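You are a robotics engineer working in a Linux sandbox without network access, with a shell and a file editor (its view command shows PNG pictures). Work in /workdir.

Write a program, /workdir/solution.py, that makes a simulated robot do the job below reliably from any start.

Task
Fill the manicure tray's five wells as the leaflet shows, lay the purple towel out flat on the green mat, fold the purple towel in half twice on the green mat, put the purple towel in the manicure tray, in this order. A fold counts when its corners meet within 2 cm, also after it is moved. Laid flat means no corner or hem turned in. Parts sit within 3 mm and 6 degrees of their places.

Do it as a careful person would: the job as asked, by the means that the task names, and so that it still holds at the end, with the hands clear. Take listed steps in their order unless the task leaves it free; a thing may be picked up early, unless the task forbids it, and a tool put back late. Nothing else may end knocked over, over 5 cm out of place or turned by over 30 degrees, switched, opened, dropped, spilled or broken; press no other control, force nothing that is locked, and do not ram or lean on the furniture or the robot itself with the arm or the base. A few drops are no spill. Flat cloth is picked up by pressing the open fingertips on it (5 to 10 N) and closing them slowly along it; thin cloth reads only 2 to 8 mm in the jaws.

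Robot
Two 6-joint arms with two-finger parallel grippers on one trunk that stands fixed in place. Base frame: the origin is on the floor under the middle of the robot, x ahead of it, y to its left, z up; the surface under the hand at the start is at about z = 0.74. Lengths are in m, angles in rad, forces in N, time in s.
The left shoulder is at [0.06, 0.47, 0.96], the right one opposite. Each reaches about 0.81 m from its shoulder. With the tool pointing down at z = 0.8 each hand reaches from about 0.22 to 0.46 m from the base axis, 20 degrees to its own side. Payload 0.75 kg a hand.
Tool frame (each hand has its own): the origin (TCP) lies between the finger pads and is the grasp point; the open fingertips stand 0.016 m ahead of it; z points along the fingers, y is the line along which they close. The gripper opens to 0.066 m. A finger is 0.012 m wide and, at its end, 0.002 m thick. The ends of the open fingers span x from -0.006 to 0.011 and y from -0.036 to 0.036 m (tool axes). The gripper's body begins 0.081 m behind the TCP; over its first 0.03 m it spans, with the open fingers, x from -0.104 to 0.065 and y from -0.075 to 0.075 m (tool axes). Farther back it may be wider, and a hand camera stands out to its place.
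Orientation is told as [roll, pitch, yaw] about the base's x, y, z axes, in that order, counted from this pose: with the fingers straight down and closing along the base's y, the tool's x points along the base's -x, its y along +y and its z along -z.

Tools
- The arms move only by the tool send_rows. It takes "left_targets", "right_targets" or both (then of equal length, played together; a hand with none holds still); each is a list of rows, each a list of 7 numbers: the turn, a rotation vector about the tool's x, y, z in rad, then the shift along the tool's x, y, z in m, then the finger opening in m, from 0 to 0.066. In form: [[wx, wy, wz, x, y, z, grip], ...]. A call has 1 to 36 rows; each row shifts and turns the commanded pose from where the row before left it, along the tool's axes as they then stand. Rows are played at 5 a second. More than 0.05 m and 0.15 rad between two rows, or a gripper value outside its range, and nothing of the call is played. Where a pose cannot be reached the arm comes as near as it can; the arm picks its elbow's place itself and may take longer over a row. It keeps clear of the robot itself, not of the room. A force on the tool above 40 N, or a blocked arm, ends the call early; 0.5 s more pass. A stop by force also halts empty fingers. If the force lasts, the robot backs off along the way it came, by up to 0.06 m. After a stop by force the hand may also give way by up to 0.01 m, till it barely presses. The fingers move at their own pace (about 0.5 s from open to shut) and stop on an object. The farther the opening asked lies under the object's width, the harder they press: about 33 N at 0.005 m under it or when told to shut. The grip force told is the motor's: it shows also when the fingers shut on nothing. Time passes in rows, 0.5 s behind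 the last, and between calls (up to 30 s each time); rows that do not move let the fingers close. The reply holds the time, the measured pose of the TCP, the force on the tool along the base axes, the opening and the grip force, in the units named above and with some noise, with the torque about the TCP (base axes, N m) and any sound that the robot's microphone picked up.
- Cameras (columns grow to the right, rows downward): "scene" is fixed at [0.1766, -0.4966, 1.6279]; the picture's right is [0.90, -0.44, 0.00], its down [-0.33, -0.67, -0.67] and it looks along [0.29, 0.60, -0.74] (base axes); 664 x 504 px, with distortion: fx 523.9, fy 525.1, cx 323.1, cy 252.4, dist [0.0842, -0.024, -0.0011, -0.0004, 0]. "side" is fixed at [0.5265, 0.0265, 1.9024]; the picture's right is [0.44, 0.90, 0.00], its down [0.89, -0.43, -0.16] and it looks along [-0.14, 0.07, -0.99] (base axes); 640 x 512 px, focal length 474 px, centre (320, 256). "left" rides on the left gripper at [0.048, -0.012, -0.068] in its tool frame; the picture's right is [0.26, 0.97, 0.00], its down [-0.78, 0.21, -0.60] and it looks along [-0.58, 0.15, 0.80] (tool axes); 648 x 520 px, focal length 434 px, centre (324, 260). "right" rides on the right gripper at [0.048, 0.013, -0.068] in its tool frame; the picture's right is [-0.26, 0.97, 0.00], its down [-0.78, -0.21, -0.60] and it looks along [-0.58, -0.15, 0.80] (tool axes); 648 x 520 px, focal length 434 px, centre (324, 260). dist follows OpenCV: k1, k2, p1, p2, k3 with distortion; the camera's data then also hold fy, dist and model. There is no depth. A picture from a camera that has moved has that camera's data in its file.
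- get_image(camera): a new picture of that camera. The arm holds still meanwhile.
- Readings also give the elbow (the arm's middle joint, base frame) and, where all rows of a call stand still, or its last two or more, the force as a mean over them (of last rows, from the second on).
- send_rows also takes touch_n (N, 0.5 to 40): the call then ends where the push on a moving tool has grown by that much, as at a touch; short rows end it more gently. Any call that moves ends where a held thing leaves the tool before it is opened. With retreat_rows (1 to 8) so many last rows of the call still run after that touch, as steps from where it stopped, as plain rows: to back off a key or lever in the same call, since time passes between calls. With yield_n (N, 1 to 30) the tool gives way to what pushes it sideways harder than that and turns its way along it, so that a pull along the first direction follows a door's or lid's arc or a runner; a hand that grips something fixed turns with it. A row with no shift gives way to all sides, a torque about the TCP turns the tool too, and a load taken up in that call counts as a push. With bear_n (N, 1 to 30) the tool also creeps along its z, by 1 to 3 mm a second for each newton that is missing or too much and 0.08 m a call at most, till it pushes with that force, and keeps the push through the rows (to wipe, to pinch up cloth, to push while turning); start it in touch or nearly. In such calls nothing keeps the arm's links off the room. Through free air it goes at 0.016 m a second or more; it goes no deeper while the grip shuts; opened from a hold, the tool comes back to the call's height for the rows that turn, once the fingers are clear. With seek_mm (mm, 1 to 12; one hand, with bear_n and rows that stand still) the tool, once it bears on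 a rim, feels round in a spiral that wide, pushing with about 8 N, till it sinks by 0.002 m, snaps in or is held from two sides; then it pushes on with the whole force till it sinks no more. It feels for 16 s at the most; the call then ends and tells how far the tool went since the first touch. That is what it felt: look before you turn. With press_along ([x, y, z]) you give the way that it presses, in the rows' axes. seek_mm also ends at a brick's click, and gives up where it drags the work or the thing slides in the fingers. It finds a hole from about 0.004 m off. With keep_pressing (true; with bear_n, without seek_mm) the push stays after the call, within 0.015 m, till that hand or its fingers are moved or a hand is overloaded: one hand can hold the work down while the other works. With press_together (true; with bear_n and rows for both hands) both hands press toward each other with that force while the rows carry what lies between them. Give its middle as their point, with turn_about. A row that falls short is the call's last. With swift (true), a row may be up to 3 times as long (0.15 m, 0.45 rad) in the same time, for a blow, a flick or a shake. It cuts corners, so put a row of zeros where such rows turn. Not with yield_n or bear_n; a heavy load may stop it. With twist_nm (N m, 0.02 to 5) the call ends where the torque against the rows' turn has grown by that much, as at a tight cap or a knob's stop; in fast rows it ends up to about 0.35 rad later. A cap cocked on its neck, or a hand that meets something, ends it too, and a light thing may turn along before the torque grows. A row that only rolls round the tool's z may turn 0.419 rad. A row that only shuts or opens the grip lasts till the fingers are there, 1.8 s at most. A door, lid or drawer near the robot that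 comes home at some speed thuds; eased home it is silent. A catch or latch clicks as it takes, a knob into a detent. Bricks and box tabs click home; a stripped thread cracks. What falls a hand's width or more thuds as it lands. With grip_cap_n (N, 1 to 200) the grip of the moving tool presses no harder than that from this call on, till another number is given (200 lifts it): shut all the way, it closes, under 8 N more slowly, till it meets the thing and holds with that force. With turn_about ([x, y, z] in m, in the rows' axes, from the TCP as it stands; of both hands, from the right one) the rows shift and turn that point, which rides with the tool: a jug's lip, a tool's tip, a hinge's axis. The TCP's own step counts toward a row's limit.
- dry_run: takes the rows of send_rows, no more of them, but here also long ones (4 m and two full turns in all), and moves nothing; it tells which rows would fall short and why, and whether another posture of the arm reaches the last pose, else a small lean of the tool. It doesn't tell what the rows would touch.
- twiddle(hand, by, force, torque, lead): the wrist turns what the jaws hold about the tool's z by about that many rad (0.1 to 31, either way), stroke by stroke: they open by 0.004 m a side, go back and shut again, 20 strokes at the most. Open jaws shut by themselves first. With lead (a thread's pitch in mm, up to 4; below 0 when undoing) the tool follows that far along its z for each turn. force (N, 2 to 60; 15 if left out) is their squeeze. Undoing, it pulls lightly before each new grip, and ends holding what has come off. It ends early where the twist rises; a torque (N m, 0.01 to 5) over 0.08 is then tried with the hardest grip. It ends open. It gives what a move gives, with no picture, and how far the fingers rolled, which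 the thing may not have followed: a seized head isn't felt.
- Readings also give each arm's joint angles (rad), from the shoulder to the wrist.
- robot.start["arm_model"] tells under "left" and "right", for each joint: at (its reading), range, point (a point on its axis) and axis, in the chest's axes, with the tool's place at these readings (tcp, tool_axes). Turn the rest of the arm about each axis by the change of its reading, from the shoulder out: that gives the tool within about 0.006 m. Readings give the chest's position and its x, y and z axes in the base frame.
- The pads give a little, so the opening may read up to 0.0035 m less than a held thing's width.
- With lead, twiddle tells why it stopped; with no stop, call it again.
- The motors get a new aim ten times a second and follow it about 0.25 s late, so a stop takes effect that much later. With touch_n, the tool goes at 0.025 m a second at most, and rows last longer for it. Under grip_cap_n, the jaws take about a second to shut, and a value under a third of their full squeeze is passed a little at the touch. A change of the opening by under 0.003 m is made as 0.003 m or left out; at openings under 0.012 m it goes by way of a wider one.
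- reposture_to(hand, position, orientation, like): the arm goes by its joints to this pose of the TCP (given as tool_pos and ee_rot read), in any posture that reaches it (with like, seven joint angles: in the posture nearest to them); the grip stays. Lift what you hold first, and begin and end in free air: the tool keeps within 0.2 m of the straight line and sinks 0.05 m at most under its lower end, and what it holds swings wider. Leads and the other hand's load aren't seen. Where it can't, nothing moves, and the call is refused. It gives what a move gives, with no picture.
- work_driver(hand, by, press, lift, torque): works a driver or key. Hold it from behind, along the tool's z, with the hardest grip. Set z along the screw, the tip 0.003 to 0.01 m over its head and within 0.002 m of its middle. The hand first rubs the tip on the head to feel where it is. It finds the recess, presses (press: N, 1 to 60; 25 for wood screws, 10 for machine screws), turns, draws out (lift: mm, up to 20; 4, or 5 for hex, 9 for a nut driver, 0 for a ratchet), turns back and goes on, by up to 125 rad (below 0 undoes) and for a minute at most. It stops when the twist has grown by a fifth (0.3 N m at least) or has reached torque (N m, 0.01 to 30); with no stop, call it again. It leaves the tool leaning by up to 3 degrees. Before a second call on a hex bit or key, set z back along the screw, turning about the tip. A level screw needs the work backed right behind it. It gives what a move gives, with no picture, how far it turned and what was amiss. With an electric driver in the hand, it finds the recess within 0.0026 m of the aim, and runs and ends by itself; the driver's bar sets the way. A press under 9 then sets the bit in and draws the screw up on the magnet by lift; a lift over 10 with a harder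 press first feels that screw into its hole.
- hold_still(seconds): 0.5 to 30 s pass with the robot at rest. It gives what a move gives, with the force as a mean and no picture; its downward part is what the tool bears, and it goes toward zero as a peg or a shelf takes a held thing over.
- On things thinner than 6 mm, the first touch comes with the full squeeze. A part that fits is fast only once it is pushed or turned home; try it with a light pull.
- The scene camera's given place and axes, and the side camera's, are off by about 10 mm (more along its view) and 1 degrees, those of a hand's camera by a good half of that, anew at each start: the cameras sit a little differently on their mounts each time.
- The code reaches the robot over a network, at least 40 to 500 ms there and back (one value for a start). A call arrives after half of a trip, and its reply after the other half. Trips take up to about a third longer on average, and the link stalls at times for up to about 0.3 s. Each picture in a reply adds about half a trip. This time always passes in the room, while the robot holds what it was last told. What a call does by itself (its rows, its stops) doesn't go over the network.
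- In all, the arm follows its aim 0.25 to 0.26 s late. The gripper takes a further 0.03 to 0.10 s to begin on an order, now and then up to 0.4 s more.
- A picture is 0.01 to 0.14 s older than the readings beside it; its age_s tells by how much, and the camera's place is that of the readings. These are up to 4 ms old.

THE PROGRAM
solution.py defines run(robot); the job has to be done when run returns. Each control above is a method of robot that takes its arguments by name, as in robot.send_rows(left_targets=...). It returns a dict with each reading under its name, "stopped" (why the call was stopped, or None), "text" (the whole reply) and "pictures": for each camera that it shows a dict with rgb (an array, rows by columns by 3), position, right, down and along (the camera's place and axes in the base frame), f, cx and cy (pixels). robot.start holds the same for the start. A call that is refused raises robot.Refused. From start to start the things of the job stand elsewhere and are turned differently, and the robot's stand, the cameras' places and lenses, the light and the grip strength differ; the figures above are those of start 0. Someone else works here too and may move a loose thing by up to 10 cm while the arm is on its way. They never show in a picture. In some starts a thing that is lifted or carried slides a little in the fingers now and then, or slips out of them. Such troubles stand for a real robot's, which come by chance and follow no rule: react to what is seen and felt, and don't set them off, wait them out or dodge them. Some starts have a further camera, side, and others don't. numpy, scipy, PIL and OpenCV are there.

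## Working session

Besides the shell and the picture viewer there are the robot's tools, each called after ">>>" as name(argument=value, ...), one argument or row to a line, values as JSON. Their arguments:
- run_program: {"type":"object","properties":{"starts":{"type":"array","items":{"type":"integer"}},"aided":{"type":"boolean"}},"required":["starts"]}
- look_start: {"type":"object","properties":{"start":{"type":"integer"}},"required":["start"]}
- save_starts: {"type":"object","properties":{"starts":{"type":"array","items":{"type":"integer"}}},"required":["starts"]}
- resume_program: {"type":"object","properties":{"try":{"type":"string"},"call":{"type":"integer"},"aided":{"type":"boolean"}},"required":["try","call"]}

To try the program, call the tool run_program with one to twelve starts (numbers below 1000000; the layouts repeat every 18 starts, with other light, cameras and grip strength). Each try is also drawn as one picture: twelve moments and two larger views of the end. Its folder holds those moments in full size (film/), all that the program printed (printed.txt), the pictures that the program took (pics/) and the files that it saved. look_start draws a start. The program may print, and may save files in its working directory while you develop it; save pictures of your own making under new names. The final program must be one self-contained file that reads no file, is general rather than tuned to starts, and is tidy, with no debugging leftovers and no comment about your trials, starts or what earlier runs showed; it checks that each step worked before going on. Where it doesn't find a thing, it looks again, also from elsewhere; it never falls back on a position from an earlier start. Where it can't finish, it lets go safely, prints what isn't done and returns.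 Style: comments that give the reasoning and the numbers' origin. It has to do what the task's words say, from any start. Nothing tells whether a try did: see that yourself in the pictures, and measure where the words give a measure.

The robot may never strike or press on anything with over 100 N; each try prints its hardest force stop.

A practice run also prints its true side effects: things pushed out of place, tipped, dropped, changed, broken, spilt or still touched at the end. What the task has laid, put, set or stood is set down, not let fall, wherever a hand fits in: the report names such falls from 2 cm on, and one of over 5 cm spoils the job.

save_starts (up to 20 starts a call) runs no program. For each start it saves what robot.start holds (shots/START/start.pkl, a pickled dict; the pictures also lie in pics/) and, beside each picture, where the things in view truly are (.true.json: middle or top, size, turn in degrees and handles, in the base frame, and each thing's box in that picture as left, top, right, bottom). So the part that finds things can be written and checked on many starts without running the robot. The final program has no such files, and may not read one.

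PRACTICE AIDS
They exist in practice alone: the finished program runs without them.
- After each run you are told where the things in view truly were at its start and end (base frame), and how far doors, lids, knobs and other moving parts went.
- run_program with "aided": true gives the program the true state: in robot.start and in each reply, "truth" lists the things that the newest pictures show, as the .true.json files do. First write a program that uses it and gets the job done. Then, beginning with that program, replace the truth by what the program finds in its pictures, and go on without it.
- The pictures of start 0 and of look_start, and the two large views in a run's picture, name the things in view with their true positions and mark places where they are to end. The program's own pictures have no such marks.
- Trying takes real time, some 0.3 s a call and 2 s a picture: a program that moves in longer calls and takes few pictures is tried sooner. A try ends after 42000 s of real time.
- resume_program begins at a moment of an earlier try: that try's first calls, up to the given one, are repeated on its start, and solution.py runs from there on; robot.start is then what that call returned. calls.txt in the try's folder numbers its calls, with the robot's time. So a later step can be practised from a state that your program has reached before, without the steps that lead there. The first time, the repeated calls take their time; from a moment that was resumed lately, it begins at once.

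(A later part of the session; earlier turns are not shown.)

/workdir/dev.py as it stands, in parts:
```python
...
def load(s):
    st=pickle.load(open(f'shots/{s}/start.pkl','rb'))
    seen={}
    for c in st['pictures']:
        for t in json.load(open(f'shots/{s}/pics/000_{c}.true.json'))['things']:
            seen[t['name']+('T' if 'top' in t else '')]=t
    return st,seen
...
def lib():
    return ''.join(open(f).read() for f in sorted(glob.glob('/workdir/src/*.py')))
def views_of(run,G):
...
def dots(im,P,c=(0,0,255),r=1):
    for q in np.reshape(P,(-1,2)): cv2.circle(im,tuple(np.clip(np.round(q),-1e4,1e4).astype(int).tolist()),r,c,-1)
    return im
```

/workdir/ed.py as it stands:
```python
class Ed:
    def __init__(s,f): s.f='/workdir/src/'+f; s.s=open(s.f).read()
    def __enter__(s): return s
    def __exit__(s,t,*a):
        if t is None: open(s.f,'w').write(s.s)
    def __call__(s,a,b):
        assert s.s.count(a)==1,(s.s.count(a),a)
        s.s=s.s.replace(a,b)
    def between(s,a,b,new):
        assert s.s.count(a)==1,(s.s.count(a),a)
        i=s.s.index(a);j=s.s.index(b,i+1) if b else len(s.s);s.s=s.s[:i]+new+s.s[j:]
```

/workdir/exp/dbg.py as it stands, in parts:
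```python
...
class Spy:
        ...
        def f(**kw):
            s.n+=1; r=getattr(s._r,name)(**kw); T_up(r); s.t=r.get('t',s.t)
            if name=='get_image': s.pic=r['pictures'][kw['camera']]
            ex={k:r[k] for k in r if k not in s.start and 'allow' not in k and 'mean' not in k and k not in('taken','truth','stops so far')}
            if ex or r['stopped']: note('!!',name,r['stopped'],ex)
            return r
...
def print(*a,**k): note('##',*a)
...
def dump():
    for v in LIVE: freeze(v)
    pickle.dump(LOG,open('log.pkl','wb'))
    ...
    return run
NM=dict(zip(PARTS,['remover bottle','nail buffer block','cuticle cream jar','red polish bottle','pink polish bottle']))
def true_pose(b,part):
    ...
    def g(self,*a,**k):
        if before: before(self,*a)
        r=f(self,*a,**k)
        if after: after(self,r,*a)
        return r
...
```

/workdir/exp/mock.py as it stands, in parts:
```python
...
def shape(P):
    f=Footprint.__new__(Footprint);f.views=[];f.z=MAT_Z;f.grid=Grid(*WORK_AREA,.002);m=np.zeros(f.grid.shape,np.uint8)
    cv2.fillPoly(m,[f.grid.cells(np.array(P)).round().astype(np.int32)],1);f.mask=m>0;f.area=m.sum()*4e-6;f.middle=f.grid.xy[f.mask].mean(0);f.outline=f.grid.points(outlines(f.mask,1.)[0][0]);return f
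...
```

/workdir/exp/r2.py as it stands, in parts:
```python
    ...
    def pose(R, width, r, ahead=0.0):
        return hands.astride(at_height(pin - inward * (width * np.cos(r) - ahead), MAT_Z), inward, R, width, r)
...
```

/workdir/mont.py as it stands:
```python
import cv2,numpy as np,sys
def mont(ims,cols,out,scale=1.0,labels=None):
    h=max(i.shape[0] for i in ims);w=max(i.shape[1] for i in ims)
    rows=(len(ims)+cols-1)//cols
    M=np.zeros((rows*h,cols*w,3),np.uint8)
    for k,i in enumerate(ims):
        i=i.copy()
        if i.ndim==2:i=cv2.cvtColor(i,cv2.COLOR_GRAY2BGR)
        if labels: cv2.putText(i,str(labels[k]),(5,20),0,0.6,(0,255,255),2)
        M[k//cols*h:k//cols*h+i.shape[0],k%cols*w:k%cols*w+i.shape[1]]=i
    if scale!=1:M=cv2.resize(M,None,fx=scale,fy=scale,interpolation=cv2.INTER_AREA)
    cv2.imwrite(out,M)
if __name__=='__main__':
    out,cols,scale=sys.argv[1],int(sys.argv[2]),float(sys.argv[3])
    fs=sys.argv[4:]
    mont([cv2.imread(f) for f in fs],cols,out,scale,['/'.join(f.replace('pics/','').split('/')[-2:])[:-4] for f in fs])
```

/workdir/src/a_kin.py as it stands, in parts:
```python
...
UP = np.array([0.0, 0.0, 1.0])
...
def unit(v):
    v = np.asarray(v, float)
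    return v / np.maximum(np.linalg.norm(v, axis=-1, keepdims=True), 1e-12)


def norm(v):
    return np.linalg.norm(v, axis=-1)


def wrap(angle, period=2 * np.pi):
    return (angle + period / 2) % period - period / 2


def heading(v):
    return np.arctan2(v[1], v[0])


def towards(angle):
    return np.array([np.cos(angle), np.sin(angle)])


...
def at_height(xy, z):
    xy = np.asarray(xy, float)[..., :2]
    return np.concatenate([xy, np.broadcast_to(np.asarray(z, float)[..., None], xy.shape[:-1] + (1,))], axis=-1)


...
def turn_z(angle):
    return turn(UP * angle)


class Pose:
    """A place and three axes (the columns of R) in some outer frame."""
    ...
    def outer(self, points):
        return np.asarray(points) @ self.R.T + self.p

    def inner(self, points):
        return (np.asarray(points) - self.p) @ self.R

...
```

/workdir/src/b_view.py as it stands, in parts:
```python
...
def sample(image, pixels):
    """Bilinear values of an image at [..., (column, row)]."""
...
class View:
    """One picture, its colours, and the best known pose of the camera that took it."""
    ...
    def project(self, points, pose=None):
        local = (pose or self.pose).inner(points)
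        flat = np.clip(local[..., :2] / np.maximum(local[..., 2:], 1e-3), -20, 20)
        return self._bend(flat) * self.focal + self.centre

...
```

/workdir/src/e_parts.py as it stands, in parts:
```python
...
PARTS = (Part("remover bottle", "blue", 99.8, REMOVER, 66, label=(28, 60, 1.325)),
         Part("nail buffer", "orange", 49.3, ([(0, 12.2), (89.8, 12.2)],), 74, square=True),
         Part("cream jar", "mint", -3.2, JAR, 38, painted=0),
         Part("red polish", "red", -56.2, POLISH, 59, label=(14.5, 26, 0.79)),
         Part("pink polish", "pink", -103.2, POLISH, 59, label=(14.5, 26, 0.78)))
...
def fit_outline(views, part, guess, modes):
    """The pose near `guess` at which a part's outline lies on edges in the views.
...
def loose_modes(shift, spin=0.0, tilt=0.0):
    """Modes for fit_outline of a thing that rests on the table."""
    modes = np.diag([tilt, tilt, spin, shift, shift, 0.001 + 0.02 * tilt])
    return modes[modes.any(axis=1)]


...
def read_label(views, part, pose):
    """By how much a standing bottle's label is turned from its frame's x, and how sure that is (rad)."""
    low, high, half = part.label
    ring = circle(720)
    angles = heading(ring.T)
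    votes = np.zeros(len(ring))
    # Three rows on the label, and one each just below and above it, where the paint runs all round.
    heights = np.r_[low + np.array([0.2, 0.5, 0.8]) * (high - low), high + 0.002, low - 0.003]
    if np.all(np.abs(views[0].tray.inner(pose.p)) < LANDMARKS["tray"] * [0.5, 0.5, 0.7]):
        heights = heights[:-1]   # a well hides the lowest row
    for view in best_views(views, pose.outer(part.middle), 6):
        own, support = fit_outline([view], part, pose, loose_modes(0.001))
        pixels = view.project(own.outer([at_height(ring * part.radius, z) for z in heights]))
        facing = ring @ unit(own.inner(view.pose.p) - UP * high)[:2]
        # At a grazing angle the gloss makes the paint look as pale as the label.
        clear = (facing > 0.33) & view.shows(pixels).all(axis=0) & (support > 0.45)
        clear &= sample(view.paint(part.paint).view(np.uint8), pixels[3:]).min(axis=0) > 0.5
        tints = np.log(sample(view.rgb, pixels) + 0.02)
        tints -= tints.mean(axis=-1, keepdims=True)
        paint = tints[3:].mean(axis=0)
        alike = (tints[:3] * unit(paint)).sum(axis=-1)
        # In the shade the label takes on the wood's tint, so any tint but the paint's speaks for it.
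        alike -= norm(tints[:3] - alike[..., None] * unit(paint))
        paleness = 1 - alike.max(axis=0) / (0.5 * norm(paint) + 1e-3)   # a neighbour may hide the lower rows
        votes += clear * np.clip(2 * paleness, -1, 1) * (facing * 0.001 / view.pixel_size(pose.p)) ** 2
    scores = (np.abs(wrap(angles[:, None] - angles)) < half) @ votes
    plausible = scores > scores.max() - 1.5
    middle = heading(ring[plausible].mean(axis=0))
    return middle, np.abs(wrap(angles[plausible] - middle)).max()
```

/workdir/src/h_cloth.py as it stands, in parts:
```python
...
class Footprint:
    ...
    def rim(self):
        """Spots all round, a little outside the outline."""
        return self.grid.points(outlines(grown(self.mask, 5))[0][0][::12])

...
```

View /workdir/v/m.png

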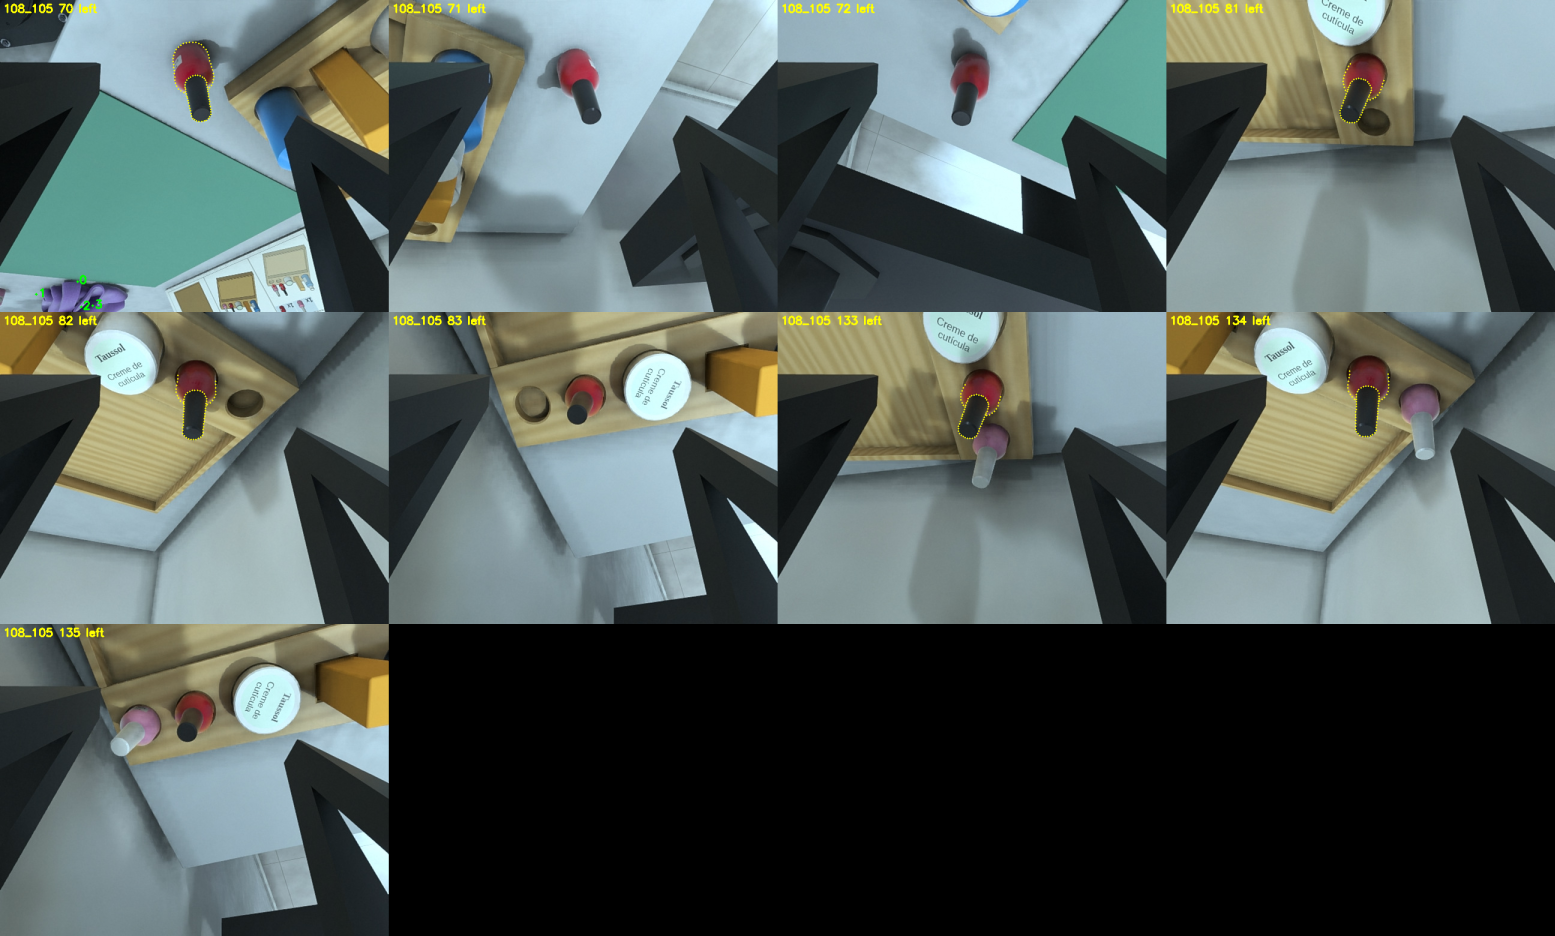

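```bash
cd /workdir; sed -n 58,190p src/b_view.py; cat > exp/lb1.py <<'E'
import pickle,glob,numpy as np,os,re
from dev import *
src=lib().replace("        votes += clear *","        print('  ',view.idx,'sup %.2f'%support,'eye %d'%np.degrees(heading(own.inner(view.pose.p))),''.join(' .'[int(facing[i]>.33)] if not clear[i] else '-0+'[1+int(np.round(np.clip(2*paleness[i],-1,1)))] for i in range(0,720,8)))\n        votes += clear *")
exec(src)
V=views_of('108_start105',globals())
for ids in ((69,70,71,72),(81,82,83),(133,134,135)):
    vs=[V[i] for i in ids];f=vs[0].e['fit']
    print(np.degrees(read_label(vs,PARTS[3],Pose(f[1],np.eye(3)))),vs[0].e['truth']['red polish bottle']['yaw']-90)
E
python3 - < exp/lb1.py; python3 show.py 4 0.6 108_854 75:79 82 86 89 90 108_105 69 101:104
```

```text
def white_gains(rgb, guess):
    """Channel gains that make the grey table and walls neutral; `guess` if too little of them shows."""
    def grey(gains, spread):
        return usable & (np.ptp(shares * gains, axis=1) < spread)

    pixels = rgb[::4, ::4].reshape(-1, 3).astype(np.float32) + 0.5
    shares = pixels / pixels.mean(1, keepdims=True)
    # Casts run from a lamp's yellow to a camera's strong cyan. They hardly touch the share
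    # of green, which rules out the mat and the towel.
    usable = (pixels.mean(1) > 75) & (pixels.max(1) < 250) & (np.abs(shares[:, 1] - 1.01) < 0.07)
    if guess is None:
        guess = max(np.linspace([0.88, 1.0, 1.16], [1.5, 0.94, 0.78], 20), key=lambda gains: grey(gains, 0.12).sum())
    gains = guess
    for spread in (0.2, 0.12):
        if grey(gains, spread).mean() < 0.06:
            return guess
        gains = 1 / np.median(shares[grey(gains, spread)], axis=0)
    return gains


class View:
    """One picture, its colours, and the best known pose of the camera that took it."""

    def __init__(self, camera, picture, gains=None):
        self.camera = camera
        axes = np.array([picture["right"], picture["down"], picture["along"]], float).T
        self.told = Pose(picture["position"], Rotation.from_matrix(axes).as_matrix())
        self.pose = self.told
        self.f = float(picture["f"])
        self.focal = np.array([self.f, picture.get("fy", self.f)])
        self.centre = np.array([picture["cx"], picture["cy"]]) - 0.5   # indices count pixel middles
        self.dist = np.array(picture.get("dist", np.zeros(5)), float)
        raw = np.asarray(picture["rgb"], np.uint8)
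        self.shape = raw.shape[:2]
        self.gains = white_gains(raw, gains)
        self.rgb = cv2.GaussianBlur(raw.astype(np.float32), (0, 0), 0.7) * (self.gains / 255).astype(np.float32)
        self.hidden = np.zeros(self.shape, bool)   # where the robot itself is in the way
        self.joints = None                         # of the arm that carries the camera
        self.tray = None                           # its frame; it hides the feet of parts in the wells
        self.paints = {}                           # the masks worked out so far
        self.marks = {}                            # rays along the landmarks' outlines

    @property
    def sat(self):
        return cv2.cvtColor(self.rgb, cv2.COLOR_RGB2HSV)[..., 1]

    @property
    def value(self):
        return cv2.cvtColor(self.rgb, cv2.COLOR_RGB2HSV)[..., 2]

    def paint(self, name):
        if name not in self.paints:
            middle, spread, low, high = PAINTS[name]
            hue, sat, value = cv2.split(cv2.cvtColor(self.rgb, cv2.COLOR_RGB2HSV))
            # The hue of nearly black pixels is noise, hence the bound on the chroma.
            self.paints[name] = ((np.abs(np.abs(hue - middle) - 180) > 180 - spread) & (sat > low) & (sat <= high)
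                                 & (sat * value > min(0.045, 0.4 * low)))
            if high < 0.2:   # strong light bleaches a pale paint
                self.paints[name] |= self.rgb[..., 1] > 0.98 * self.gains[1]
        return self.paints[name]

    def pixel_size(self, point):
        return norm(point - self.pose.p) / self.f

    def _bend(self, xy):
        k1, k2, p1, p2, k3 = self.dist
        x, y = xy[..., 0], xy[..., 1]
        r2 = np.minimum(x * x + y * y, 2.0)
        gain = 1 + r2 * (k1 + r2 * (k2 + r2 * k3))
        return np.stack([x * gain + 2 * p1 * x * y + p2 * (r2 + 2 * x * x),
                         y * gain + p1 * (r2 + 2 * y * y) + 2 * p2 * x * y], axis=-1)

    def project(self, points, pose=None):
        local = (pose or self.pose).inner(points)
        flat = np.clip(local[..., :2] / np.maximum(local[..., 2:], 1e-3), -20, 20)
        return self._bend(flat) * self.focal + self.centre

    def rays(self, pixels):
        """Unit rays through pixels, in the camera's own axes."""
        bent = (np.asarray(pixels, float) - self.centre) / self.focal
        flat = bent
        for _ in range(6 if self.dist.any() else 0):
            flat = flat + bent - self._bend(flat)
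        return unit(at_height(flat, 1.0))

    def on_level(self, pixels, z):
        rays = self.rays(pixels) @ self.pose.R.T
        return self.pose.p + rays * (z - self.pose.p[2]) / np.minimum(rays[..., 2:], -1e-3)

    def shows(self, pixels, border=3):
        """Which pixels lie inside the picture and clear of the robot."""
        pixels = np.asarray(pixels, float)
        inside = np.all((pixels >= border) & (pixels <= np.array(self.shape[::-1]) - 1 - border), axis=-1)
        return inside & (sample(self.hidden.view(np.uint8), pixels) == 0)

    def edge_points(self, mask, beyond, most=160):
        """Sub-pixel points of a mask's outline, where the mask `beyond` lies just outside it."""
        found = outlines(mask)
        if not found:
            return np.zeros((0, 2))
        points, normals = (np.vstack(part) for part in zip(*found))
        keep = self.shows(points - 3 * normals) & self.shows(points + 4 * normals)
        for reach in (4, 6):
            keep &= sample(beyond.view(np.uint8), points + reach * normals) > 0.5
        every = int(keep.sum()) // most + 1
        points, normals = points[keep][::every], normals[keep][::every]
        # The edge lies where the tint is half way from inside to outside. Brightness is left
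        # out, since contact shadows darken the ground right beside an edge.
        steps = np.arange(-3.0, 4.01, 0.5)
        colours = sample(self.rgb, points[:, None] + steps[:, None] * normals[:, None])
        tints = colours / (colours.sum(-1, keepdims=True) + 0.02)
        across = (tints[:, 0] - tints[:, -1])[:, None]
        inside = np.clip(((tints - tints[:, -1:]) * across).sum(-1) / ((across ** 2).sum(-1) + 1e-9), 0, 1)
        return points + normals * (steps[0] - 0.25 + 0.5 * inside.sum(1))[:, None]


def box_gap(rays, eye, low, high):
    """Angle by which each ray from `eye` passes outside the outline of a box (all in its axes)."""
    bounds = np.array([low, high]) - eye
    seen = np.array([bounds[0] > 0, bounds[1] < 0])
    planes = []
    for a, b in ((0, 1), (1, 2), (2, 0)):
        for i in (0, 1):
            for j in (0, 1):
                if seen[i, a] != seen[j, b]:   # an outline edge joins a seen and an unseen face
                    plane = np.zeros(3)
                    plane[a], plane[b] = bounds[j, b], -bounds[i, a]
                    planes.append(plane if plane @ (bounds[0] + bounds[1]) < 0 else -plane)
    if not planes:
        return np.full(len(rays), -1.0)
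    return (rays @ unit(planes).T).max(axis=1)

   71 sup 0.92 eye -53                                                                  ..-----------............
   69 sup 1.00 eye -158                                        ........................                           
   70 sup 0.95 eye 140                       ...........................                                         
   72 sup 0.92 eye 13 ................                                                                  ........
[110.   113.25] -150.0
   82 sup 0.94 eye -162                                    ...--------------------------                          
   81 sup 0.98 eye -127                                               -------------------------                   
   83 sup 0.93 eye -44                                                                                           
[34.5  70.25] -269.0
   134 sup 0.94 eye -160                                     ..---------------------------                         
   133 sup 0.98 eye -125                                                ------------------------                   
   135 sup 0.96 eye -42                                                                                           
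[36.5  69.25] -266.0
```

View /workdir/v/m.png

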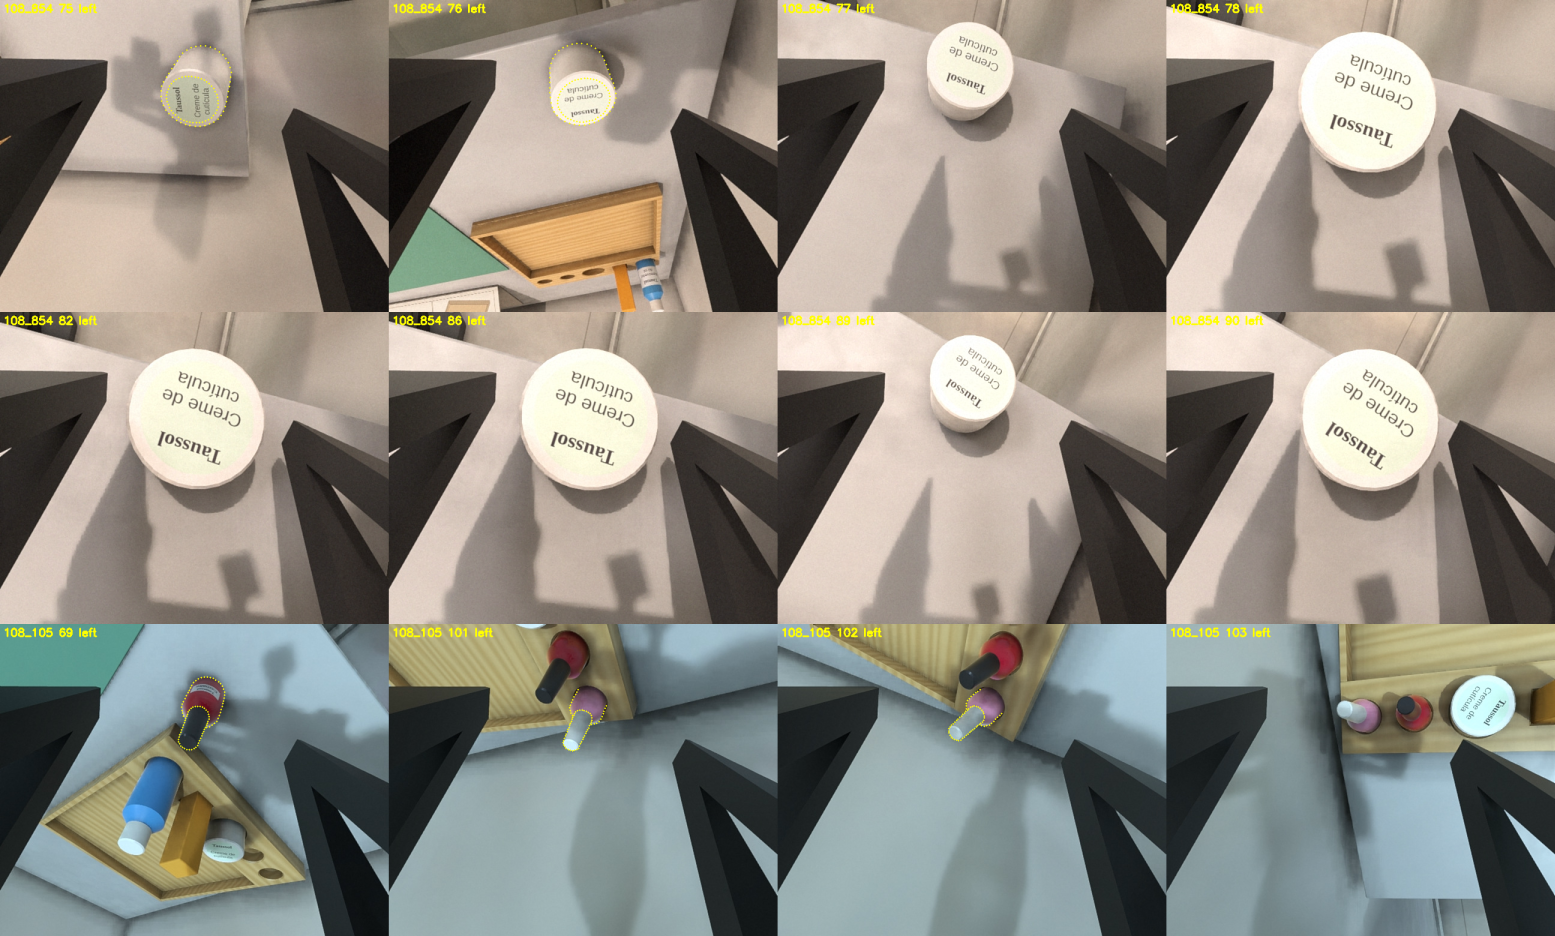

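```bash
cd /workdir; grep -n -B2 -A6 "^PAINTS" src/b_view.py; cat > exp/lb2.py <<'E'
import pickle,glob,numpy as np,os,re
from dev import *
exec(lib())
np.set_printoptions(precision=2,suppress=True,linewidth=200)
V=views_of('108_start105',globals())
part=PARTS[3];f=V[69].e['fit'];pose=Pose(f[1],np.eye(3))
for i in (69,70,71,72):
    v=V[i];own,_=fit_outline([v],part,pose,loose_modes(0.001));a=heading(own.inner(v.pose.p))
    print(i,v.gains,'elev',np.degrees(np.arcsin(unit(own.inner(v.pose.p))[2])))
    for z in (.028,.0115):
        c=sample(v.rgb,v.project(own.outer(at_height(towards(a+np.array([-.6,0,.6])).T*part.radius,z))))
        print('  ',z,*cv2.cvtColor(c[None].astype(np.float32),cv2.COLOR_RGB2HSV)[0])
for run,ids in (('108_start854',(62,77,78,82,86,89,90)),('108_start829',(59,)),('108_start894',(83,)),('108_start874',(41,))):
    V=views_of(run,globals())
    for i in ids:
        j=i
        while 'fit' not in V.log[j] or j==i: j-=1
        f=V.log[j]['fit'];pose=Pose(f[1],f[2]);s,su=fit_outline([V[i]],PARTS[f[0]],pose,loose_modes(.002,.03));print(run,i,PARTS[f[0]].name,'%.2f %.1f'%(su,norm(s.p-pose.p)*1000))
E
python3 - < exp/lb2.py
```

```text
7-# Hue (middle, half width; degrees) and saturation range of each paint after white balance,
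8-# measured in pictures of the things.
9:PAINTS = {
10-    "green": (152, 32, 0.19, 0.60),
11-    "purple": (268, 24, 0.18, 0.80),
12-    "wood": (35, 14, 0.27, 0.69),
13-    "orange": (36, 12, 0.62, 1.00),
14-    "mint": (135, 45, 0.045, 0.16),
15-    "blue": (209, 14, 0.36, 1.00),
69 [1.13 0.97 0.92] elev 63.129812613419304
   0.028 [354.91   0.6    0.46] [354.85   0.6    0.5 ] [353.95   0.59   0.5 ]
   0.0115 [354.71   0.42   0.48] [354.95   0.48   0.44] [353.86   0.42   0.45]
70 [1.14 0.97 0.91] elev 60.787527021410924
   0.028 [355.9    0.58   0.45] [354.85   0.66   0.51] [355.09   0.64   0.58]
   0.0115 [358.23   0.39   0.38] [356.21   0.48   0.41] [354.08   0.48   0.5 ]
71 [1.13 0.97 0.92] elev 62.51845963983188
   0.028 [353.81   0.71   0.74] [354.09   0.68   0.68] [357.87   0.72   0.55]
   0.0115 [354.8    0.54   0.67] [354.59   0.55   0.57] [353.78   0.4    0.49]
72 [1.14 0.98 0.91] elev 64.33759608213066
   0.028 [355.87   0.61   0.54] [1.78 0.72 0.42] [356.16   0.52   0.42]
   0.0115 [356.39   0.4    0.47] [358.68   0.39   0.36] [357.41   0.46   0.29]
108_start854 62 cream jar 0.06 2.5
108_start854 77 cream jar 0.61 2.2
108_start854 78 cream jar 0.44 1.5
108_start854 82 cream jar 0.42 1.9
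108_start854 86 cream jar 0.45 1.5
108_start854 89 cream jar 0.54 2.3
108_start854 90 cream jar 0.46 1.9
108_start829 59 cream jar 0.20 2.0
108_start894 83 cream jar 0.02 0.8
108_start874 41 nail buffer 0.57 2.4
```

```bash
cd /workdir; sed -n 15,19p src/b_view.py; cat > exp/lb3.py <<'E'
import pickle,glob,numpy as np,os,re
from dev import *
exec(lib())
NM=['remover bottle','nail buffer block','cuticle cream jar','red polish bottle','pink polish bottle']
D=[]
for d in sorted(glob.glob('runs/108_*')+glob.glob('runs/101_*')+glob.glob('runs/100_*')+glob.glob('runs/091_*')):
    if d.endswith('101_start105'): continue
    L=pickle.load(open(d+'/log.pkl','rb'))
    for l in open(d+'/notes.txt'):
        m=re.match(r'\[\d+ \d+s v(\d+)\] locate (remover bottle|red polish|pink polish)',l)
        if not m: continue
        n=int(m[1]);j=n-1
        while 'fit' not in L[j]: j-=1
        f=L[j]['fit'];i=j
        if 'fit' in L[j-1] and np.all(L[j-1]['fit'][1]==f[1]): i=j-1
        D.append((d[5:],list(range(i,n)),L[i:n],f[0],f[1],L[j]['truth'][NM[f[0]]]['yaw']-90))
pickle.dump(D,open('/tmp/labels.pkl','wb'));print(len(D))
E
python3 - < exp/lb3.py; cat > exp/lb4.py <<'E'
import pickle,glob,numpy as np,os,re
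from dev import *
exec(lib())
def mk(e):
    p=dict(e['pic']);p['rgb']=cv2.imdecode(p['rgb'],1)
    v=View(e['cam'],p,e['gains']);v.pose=Pose(*e['pose']);v.hidden=np.unpackbits(e['hidden'])[:v.shape[0]*v.shape[1]].reshape(v.shape)>0
    x=e["x"][e["slot"]["tray"]];v.tray=Pose([x[0],x[1],.74],turn_z(x[2]));return v
R=[]
for run,ids,E,k,p,yaw in pickle.load(open('/tmp/labels.pkl','rb')):
    a,d=np.degrees(read_label([mk(e) for e in E],PARTS[k],Pose(p,np.eye(3))));err=wrap(a-yaw,360)
    R.append((k,p[2]>.745,err,d))
    if d>3.44 or abs(err)>2.9: print(run,ids,k,'well' if p[2]>.745 else '','%.1f %.1f'%(err,d))
R=np.array(R)
for k in (0,3,4):
    for w in (0,1):
        r=R[(R[:,0]==k)&(R[:,1]==w)];g=r[r[:,3]<3.44];print(k,w,len(r),len(g),'%.2f %.2f'%(g[:,2].mean(),g[:,2].std()))
E
time python3 - < exp/lb4.py
```

```text
    "blue": (209, 14, 0.36, 1.00),
    "red": (355, 11, 0.52, 1.00),
    "pink": (338, 16, 0.19, 0.52),
}

569
091_start51 [79, 80, 81] 3 well 42.8 69.0
091_start51 [99, 100, 101] 4 well 52.5 69.3
091_start51 [109, 110, 111] 3 well 44.3 72.0
091_start51 [112, 113, 114] 4 well 54.0 67.8
091_start55 [110, 111] 4 well 125.3 180.0
091_start56 [106, 107] 4 well -171.7 180.0
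091_start56 [112, 113] 4 well 157.3 180.0
091_start56 [130, 131] 0 well 12.5 9.8
091_start58 [42, 43] 0 well 3.2 1.0
091_start58 [102, 103] 4 well 174.3 180.0
091_start58 [129, 130] 4 well 174.3 180.0
091_start58 [147, 148] 0 well 4.0 1.2
091_start59 [112, 113] 0 well 3.7 2.0
091_start59 [132, 133] 0 well 4.2 1.5
091_start67 [26, 27, 28] 0  1.2 34.0
100_start68 [96, 97] 4 well 83.3 180.0
100_start68 [120, 121] 0 well 4.0 1.8
100_start69 [79, 80, 81] 3 well 36.2 59.5
100_start69 [99, 100, 101] 4 well 54.8 70.0
100_start69 [109, 110, 111] 3 well 33.5 57.8
100_start69 [112, 113, 114] 4 well 55.8 69.5
100_start70 [99, 100, 101] 0 well 21.5 21.3
100_start71 [158, 159, 160] 3  -6.2 8.5
100_start71 [189, 190] 0 well 4.0 1.7
100_start72 [100, 101] 0 well 5.0 2.8
100_start73 [96, 97] 4 well -12.7 180.0
100_start74 [36, 37] 0 well 3.2 1.5
100_start74 [98, 99, 100] 0 well 12.8 12.5
100_start76 [98, 99] 0 well 3.0 1.2
100_start78 [26, 27] 0  3.0 2.8
100_start78 [98, 99] 0 well 3.0 1.2
100_start78 [118, 119, 120] 0 well 18.2 16.0
100_start81 [107, 108] 4 well 3.2 1.5
100_start85 [26, 27, 28] 0  0.5 32.8
101_start103 [26, 27, 28] 0  1.5 34.3
101_start90 [100, 101] 0 well 12.0 10.2
101_start92 [36, 37] 0 well 3.2 1.5
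101_start92 [98, 99, 100] 0 well 13.8 10.0
101_start92 [158, 159, 160] 0 well 15.0 10.8
101_start92 [219, 220, 221] 0 well 14.2 11.0
101_start92 [326, 327, 328] 0 well 13.5 11.8
101_start93 [110, 111, 112] 0 well 11.0 8.8
101_start93 [272, 273] 0 well 4.0 1.8
101_start94 [176, 177] 0 well 3.0 1.2
101_start97 [26, 27] 0  3.0 2.8
101_start98 [36, 37] 0 well 3.0 1.2
101_start98 [98, 99] 0 well 3.7 1.5
101_start98 [274, 275] 0 well 3.2 1.0
101_start99 [86, 87, 88] 3  3.5 1.7
108_start105 [69, 70, 71, 72] 3  -100.0 113.2
108_start105 [81, 82, 83] 3 well -56.5 70.2
108_start105 [84, 85, 86] 4  0.2 3.5
108_start105 [101, 102, 103] 4 well 55.0 70.8
108_start105 [112, 113, 114] 4 well 53.8 70.5
108_start105 [123, 124, 125] 4 well 55.5 69.3
108_start105 [133, 134, 135] 3 well -57.5 69.3
108_start105 [136, 137, 138] 4 well 54.8 69.5
108_start809 [108, 109] 0 well 4.0 1.7
108_start852 [26, 27] 0  3.0 2.8
108_start852 [68, 69, 70] 3  -0.2 12.5
108_start854 [139, 140, 141] 0 well 18.8 15.5
108_start867 [110, 111, 112] 0 well 14.5 12.7
108_start869 [102, 103, 104] 0 well 6.5 2.8
108_start869 [231, 232] 0 well 5.8 2.0
108_start869 [261, 262] 0 well 3.2 1.5
108_start873 [126, 127, 128] 3  3.0 1.8
108_start874 [36, 37] 0 well 4.5 1.8
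108_start874 [76, 77, 78, 79] 3  -6.0 33.8
108_start874 [100, 101, 102] 4  4.2 3.0
108_start874 [119, 120] 0 well 4.2 2.0
108_start874 [129, 130] 0 well 5.8 1.5
108_start874 [139, 140] 0 well 4.0 1.3
108_start877 [26, 27, 28] 0  2.8 32.5
0 0 57 53 0.18 1.07
0 1 118 106 1.66 1.72
3 0 51 47 0.11 1.33
3 1 119 113 0.23 0.69
4 0 96 95 -0.01 0.91
4 1 128 113 -0.24 0.95
real	0m41.253s
user	1m15.073s
sys	0m5.823s
```

```bash
cd /workdir; cat > exp/lb5.py <<'E'
import pickle,glob,numpy as np,os,re
from dev import *
exec(lib())
ims=[]
for run,ids in (('108_start869',(102,103,104,231,232)),('101_start98',(98,99)),('108_start877',(26,27,28))):
    V=views_of(run,globals());part=PARTS[0]
    for i in ids:
        j=i
        while 'fit' not in V.log[j]: j-=1
        v=V[i];yaw=np.radians(v.e['truth']['remover bottle']['yaw']-90)
        own,_=fit_outline([v],part,Pose(V.log[j]['fit'][1],np.eye(3)),loose_modes(0.001))
        c=v.project(own.outer([0,0,.05]));M=np.c_[np.eye(2)*2.2,[150,200]-c*2.2];im=cv2.warpAffine(v.bgr,M,(300,400),flags=cv2.INTER_CUBIC)
        T=lambda p:v.project(own.outer(p))*2.2+M[:,2]
        dots(im,T(rim(v,part,own)[0]),(0,255,255))
        for s in (-1,1):
            if towards(yaw+s*1.325)@unit(own.inner(v.pose.p))[:2]>0.1: dots(im,T([at_height(towards(yaw+s*1.325)*part.radius,z) for z in (.0344,.044,.0536)]),(0,0,255),2)
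        cv2.putText(im,'%d %.2f %.2f'%(i,*[towards(yaw+s*1.325)@unit(own.inner(v.pose.p)-UP*.06)[:2] for s in (-1,1)]),(5,20),0,.6,(0,255,0),2);ims.append(im)
cv2.imwrite('v/m.png',np.vstack([np.hstack(ims[:5]),np.hstack(ims[5:])]))
E
python3 - < exp/lb5.py; grep -E "locate remover|plan" runs/108_start869/notes.txt | cut -c1-140 | tail -12
```

```text
[233 354s v88] plan right lean 0.55 [380.  80. 743.]
[249 383s v92] plan left lean 0.4 [652.9 409.3 748. ]
[259 394s v94] plan left lean 0.4 [652.9 409.3 748. ]
[288 445s v105] locate remover bottle [662.2 611.7 747.8] [0.9] err [-0.5 -0.2  0.3] yaw 2 tilt 0/0
[828 1492s v233] locate remover bottle [661.8 611.3 748.1] [0.96] err [-0.6 -0.5  0.6] yaw 6 tilt 0/0
[828 1492s v233] plan left lean 0.7 [662.1 611.9 748. ]
[838 1506s v235] plan left lean 0.7 [662.1 611.9 748. ]
[883 1565s v253] locate remover bottle [648.3 610.4 748.2] [0.92] err [-1.1 -0.5  0.7] yaw 2 tilt 0/0
[883 1565s v253] plan left lean 0.4 [648.3 611.3 748. ]
[893 1576s v255] plan left lean 0.4 [648.3 611.3 748. ]
[915 1606s v263] locate remover bottle [645.  609.4 748.1] [0.92] err [-0.4 -0.5  0.6] yaw 3 tilt 0/0
[954 1667s v285] locate remover bottle [644.8 609.3 748.3] [0.91] err [-0.6 -0.6  0.8] yaw 3 tilt 0/0
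```

View /workdir/v/m.png

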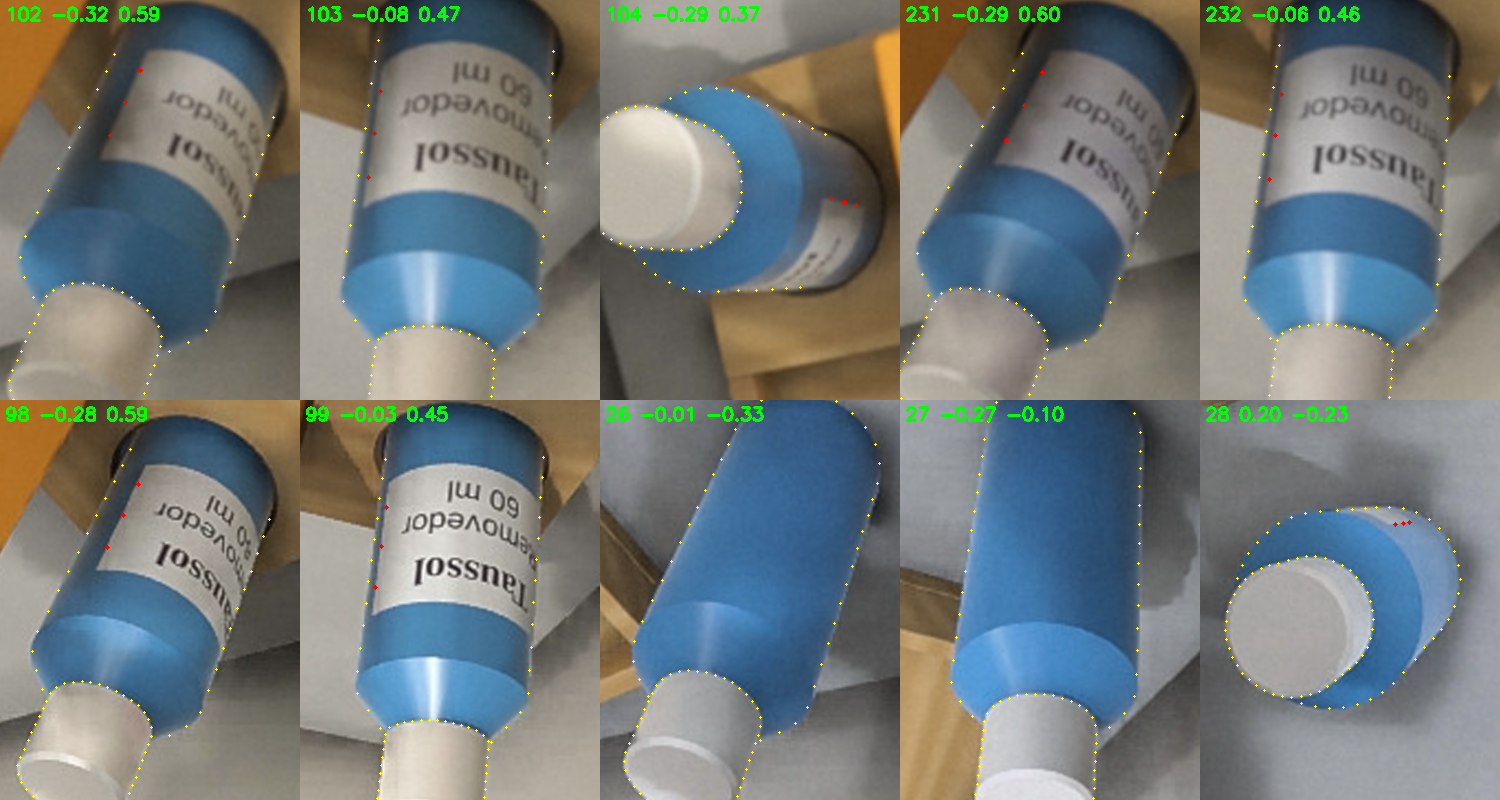

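```bash
cd /workdir; python3 - <<'E'
from ed import Ed
with Ed('e_parts.py') as r:
    r.between("        # A neighbour's glow may grey","        votes += clear *","""        if part.paint == "blue":   # the orange buffer's glow greys that paint too, but adds far less red than the label
            redder = colours[:3, :, 0].max(axis=0) - colours[3:, :, 0].mean(axis=0)
            paleness = np.minimum(paleness, redder / (KK * norm(paint) + 1e-3) - 1)
""")
E
(K=0.8 OMP_NUM_THREADS=1 python3 - < exp/lb4.py > /tmp/l5 &  K=1.0 OMP_NUM_THREADS=1 python3 - < exp/lb4.py > /tmp/l8; wait); tail -6 /tmp/l5;  cat /tmp/l8 | sed 's/_start//' | grep -v " [34] well"
```

```text
0 0 57 53 0.13 1.09
0 1 118 118 1.07 1.08
3 0 51 51 -0.11 1.11
3 1 119 113 0.22 0.67
4 0 96 95 -0.02 0.91
4 1 128 113 -0.25 0.95
09167 [26, 27, 28] 0  1.2 34.0
10078 [26, 27] 0  3.5 2.8
10085 [26, 27, 28] 0  0.5 32.8
101103 [26, 27, 28] 0  1.5 34.3
10192 [98, 99, 100] 0 well 3.0 1.3
10197 [26, 27] 0  3.5 2.8
108105 [84, 85, 86] 4  0.2 3.5
108852 [26, 27] 0  3.2 2.5
108873 [126, 127, 128] 3  3.0 1.8
108874 [100, 101, 102] 4  4.2 3.0
108874 [129, 130] 0 well 3.0 1.2
108877 [26, 27, 28] 0  2.8 32.5
0 0 57 53 0.00 1.26
0 1 118 118 0.66 0.78
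3 0 51 51 -0.11 1.11
3 1 119 113 0.22 0.67
4 0 96 95 -0.02 0.91
4 1 128 113 -0.25 0.95
```

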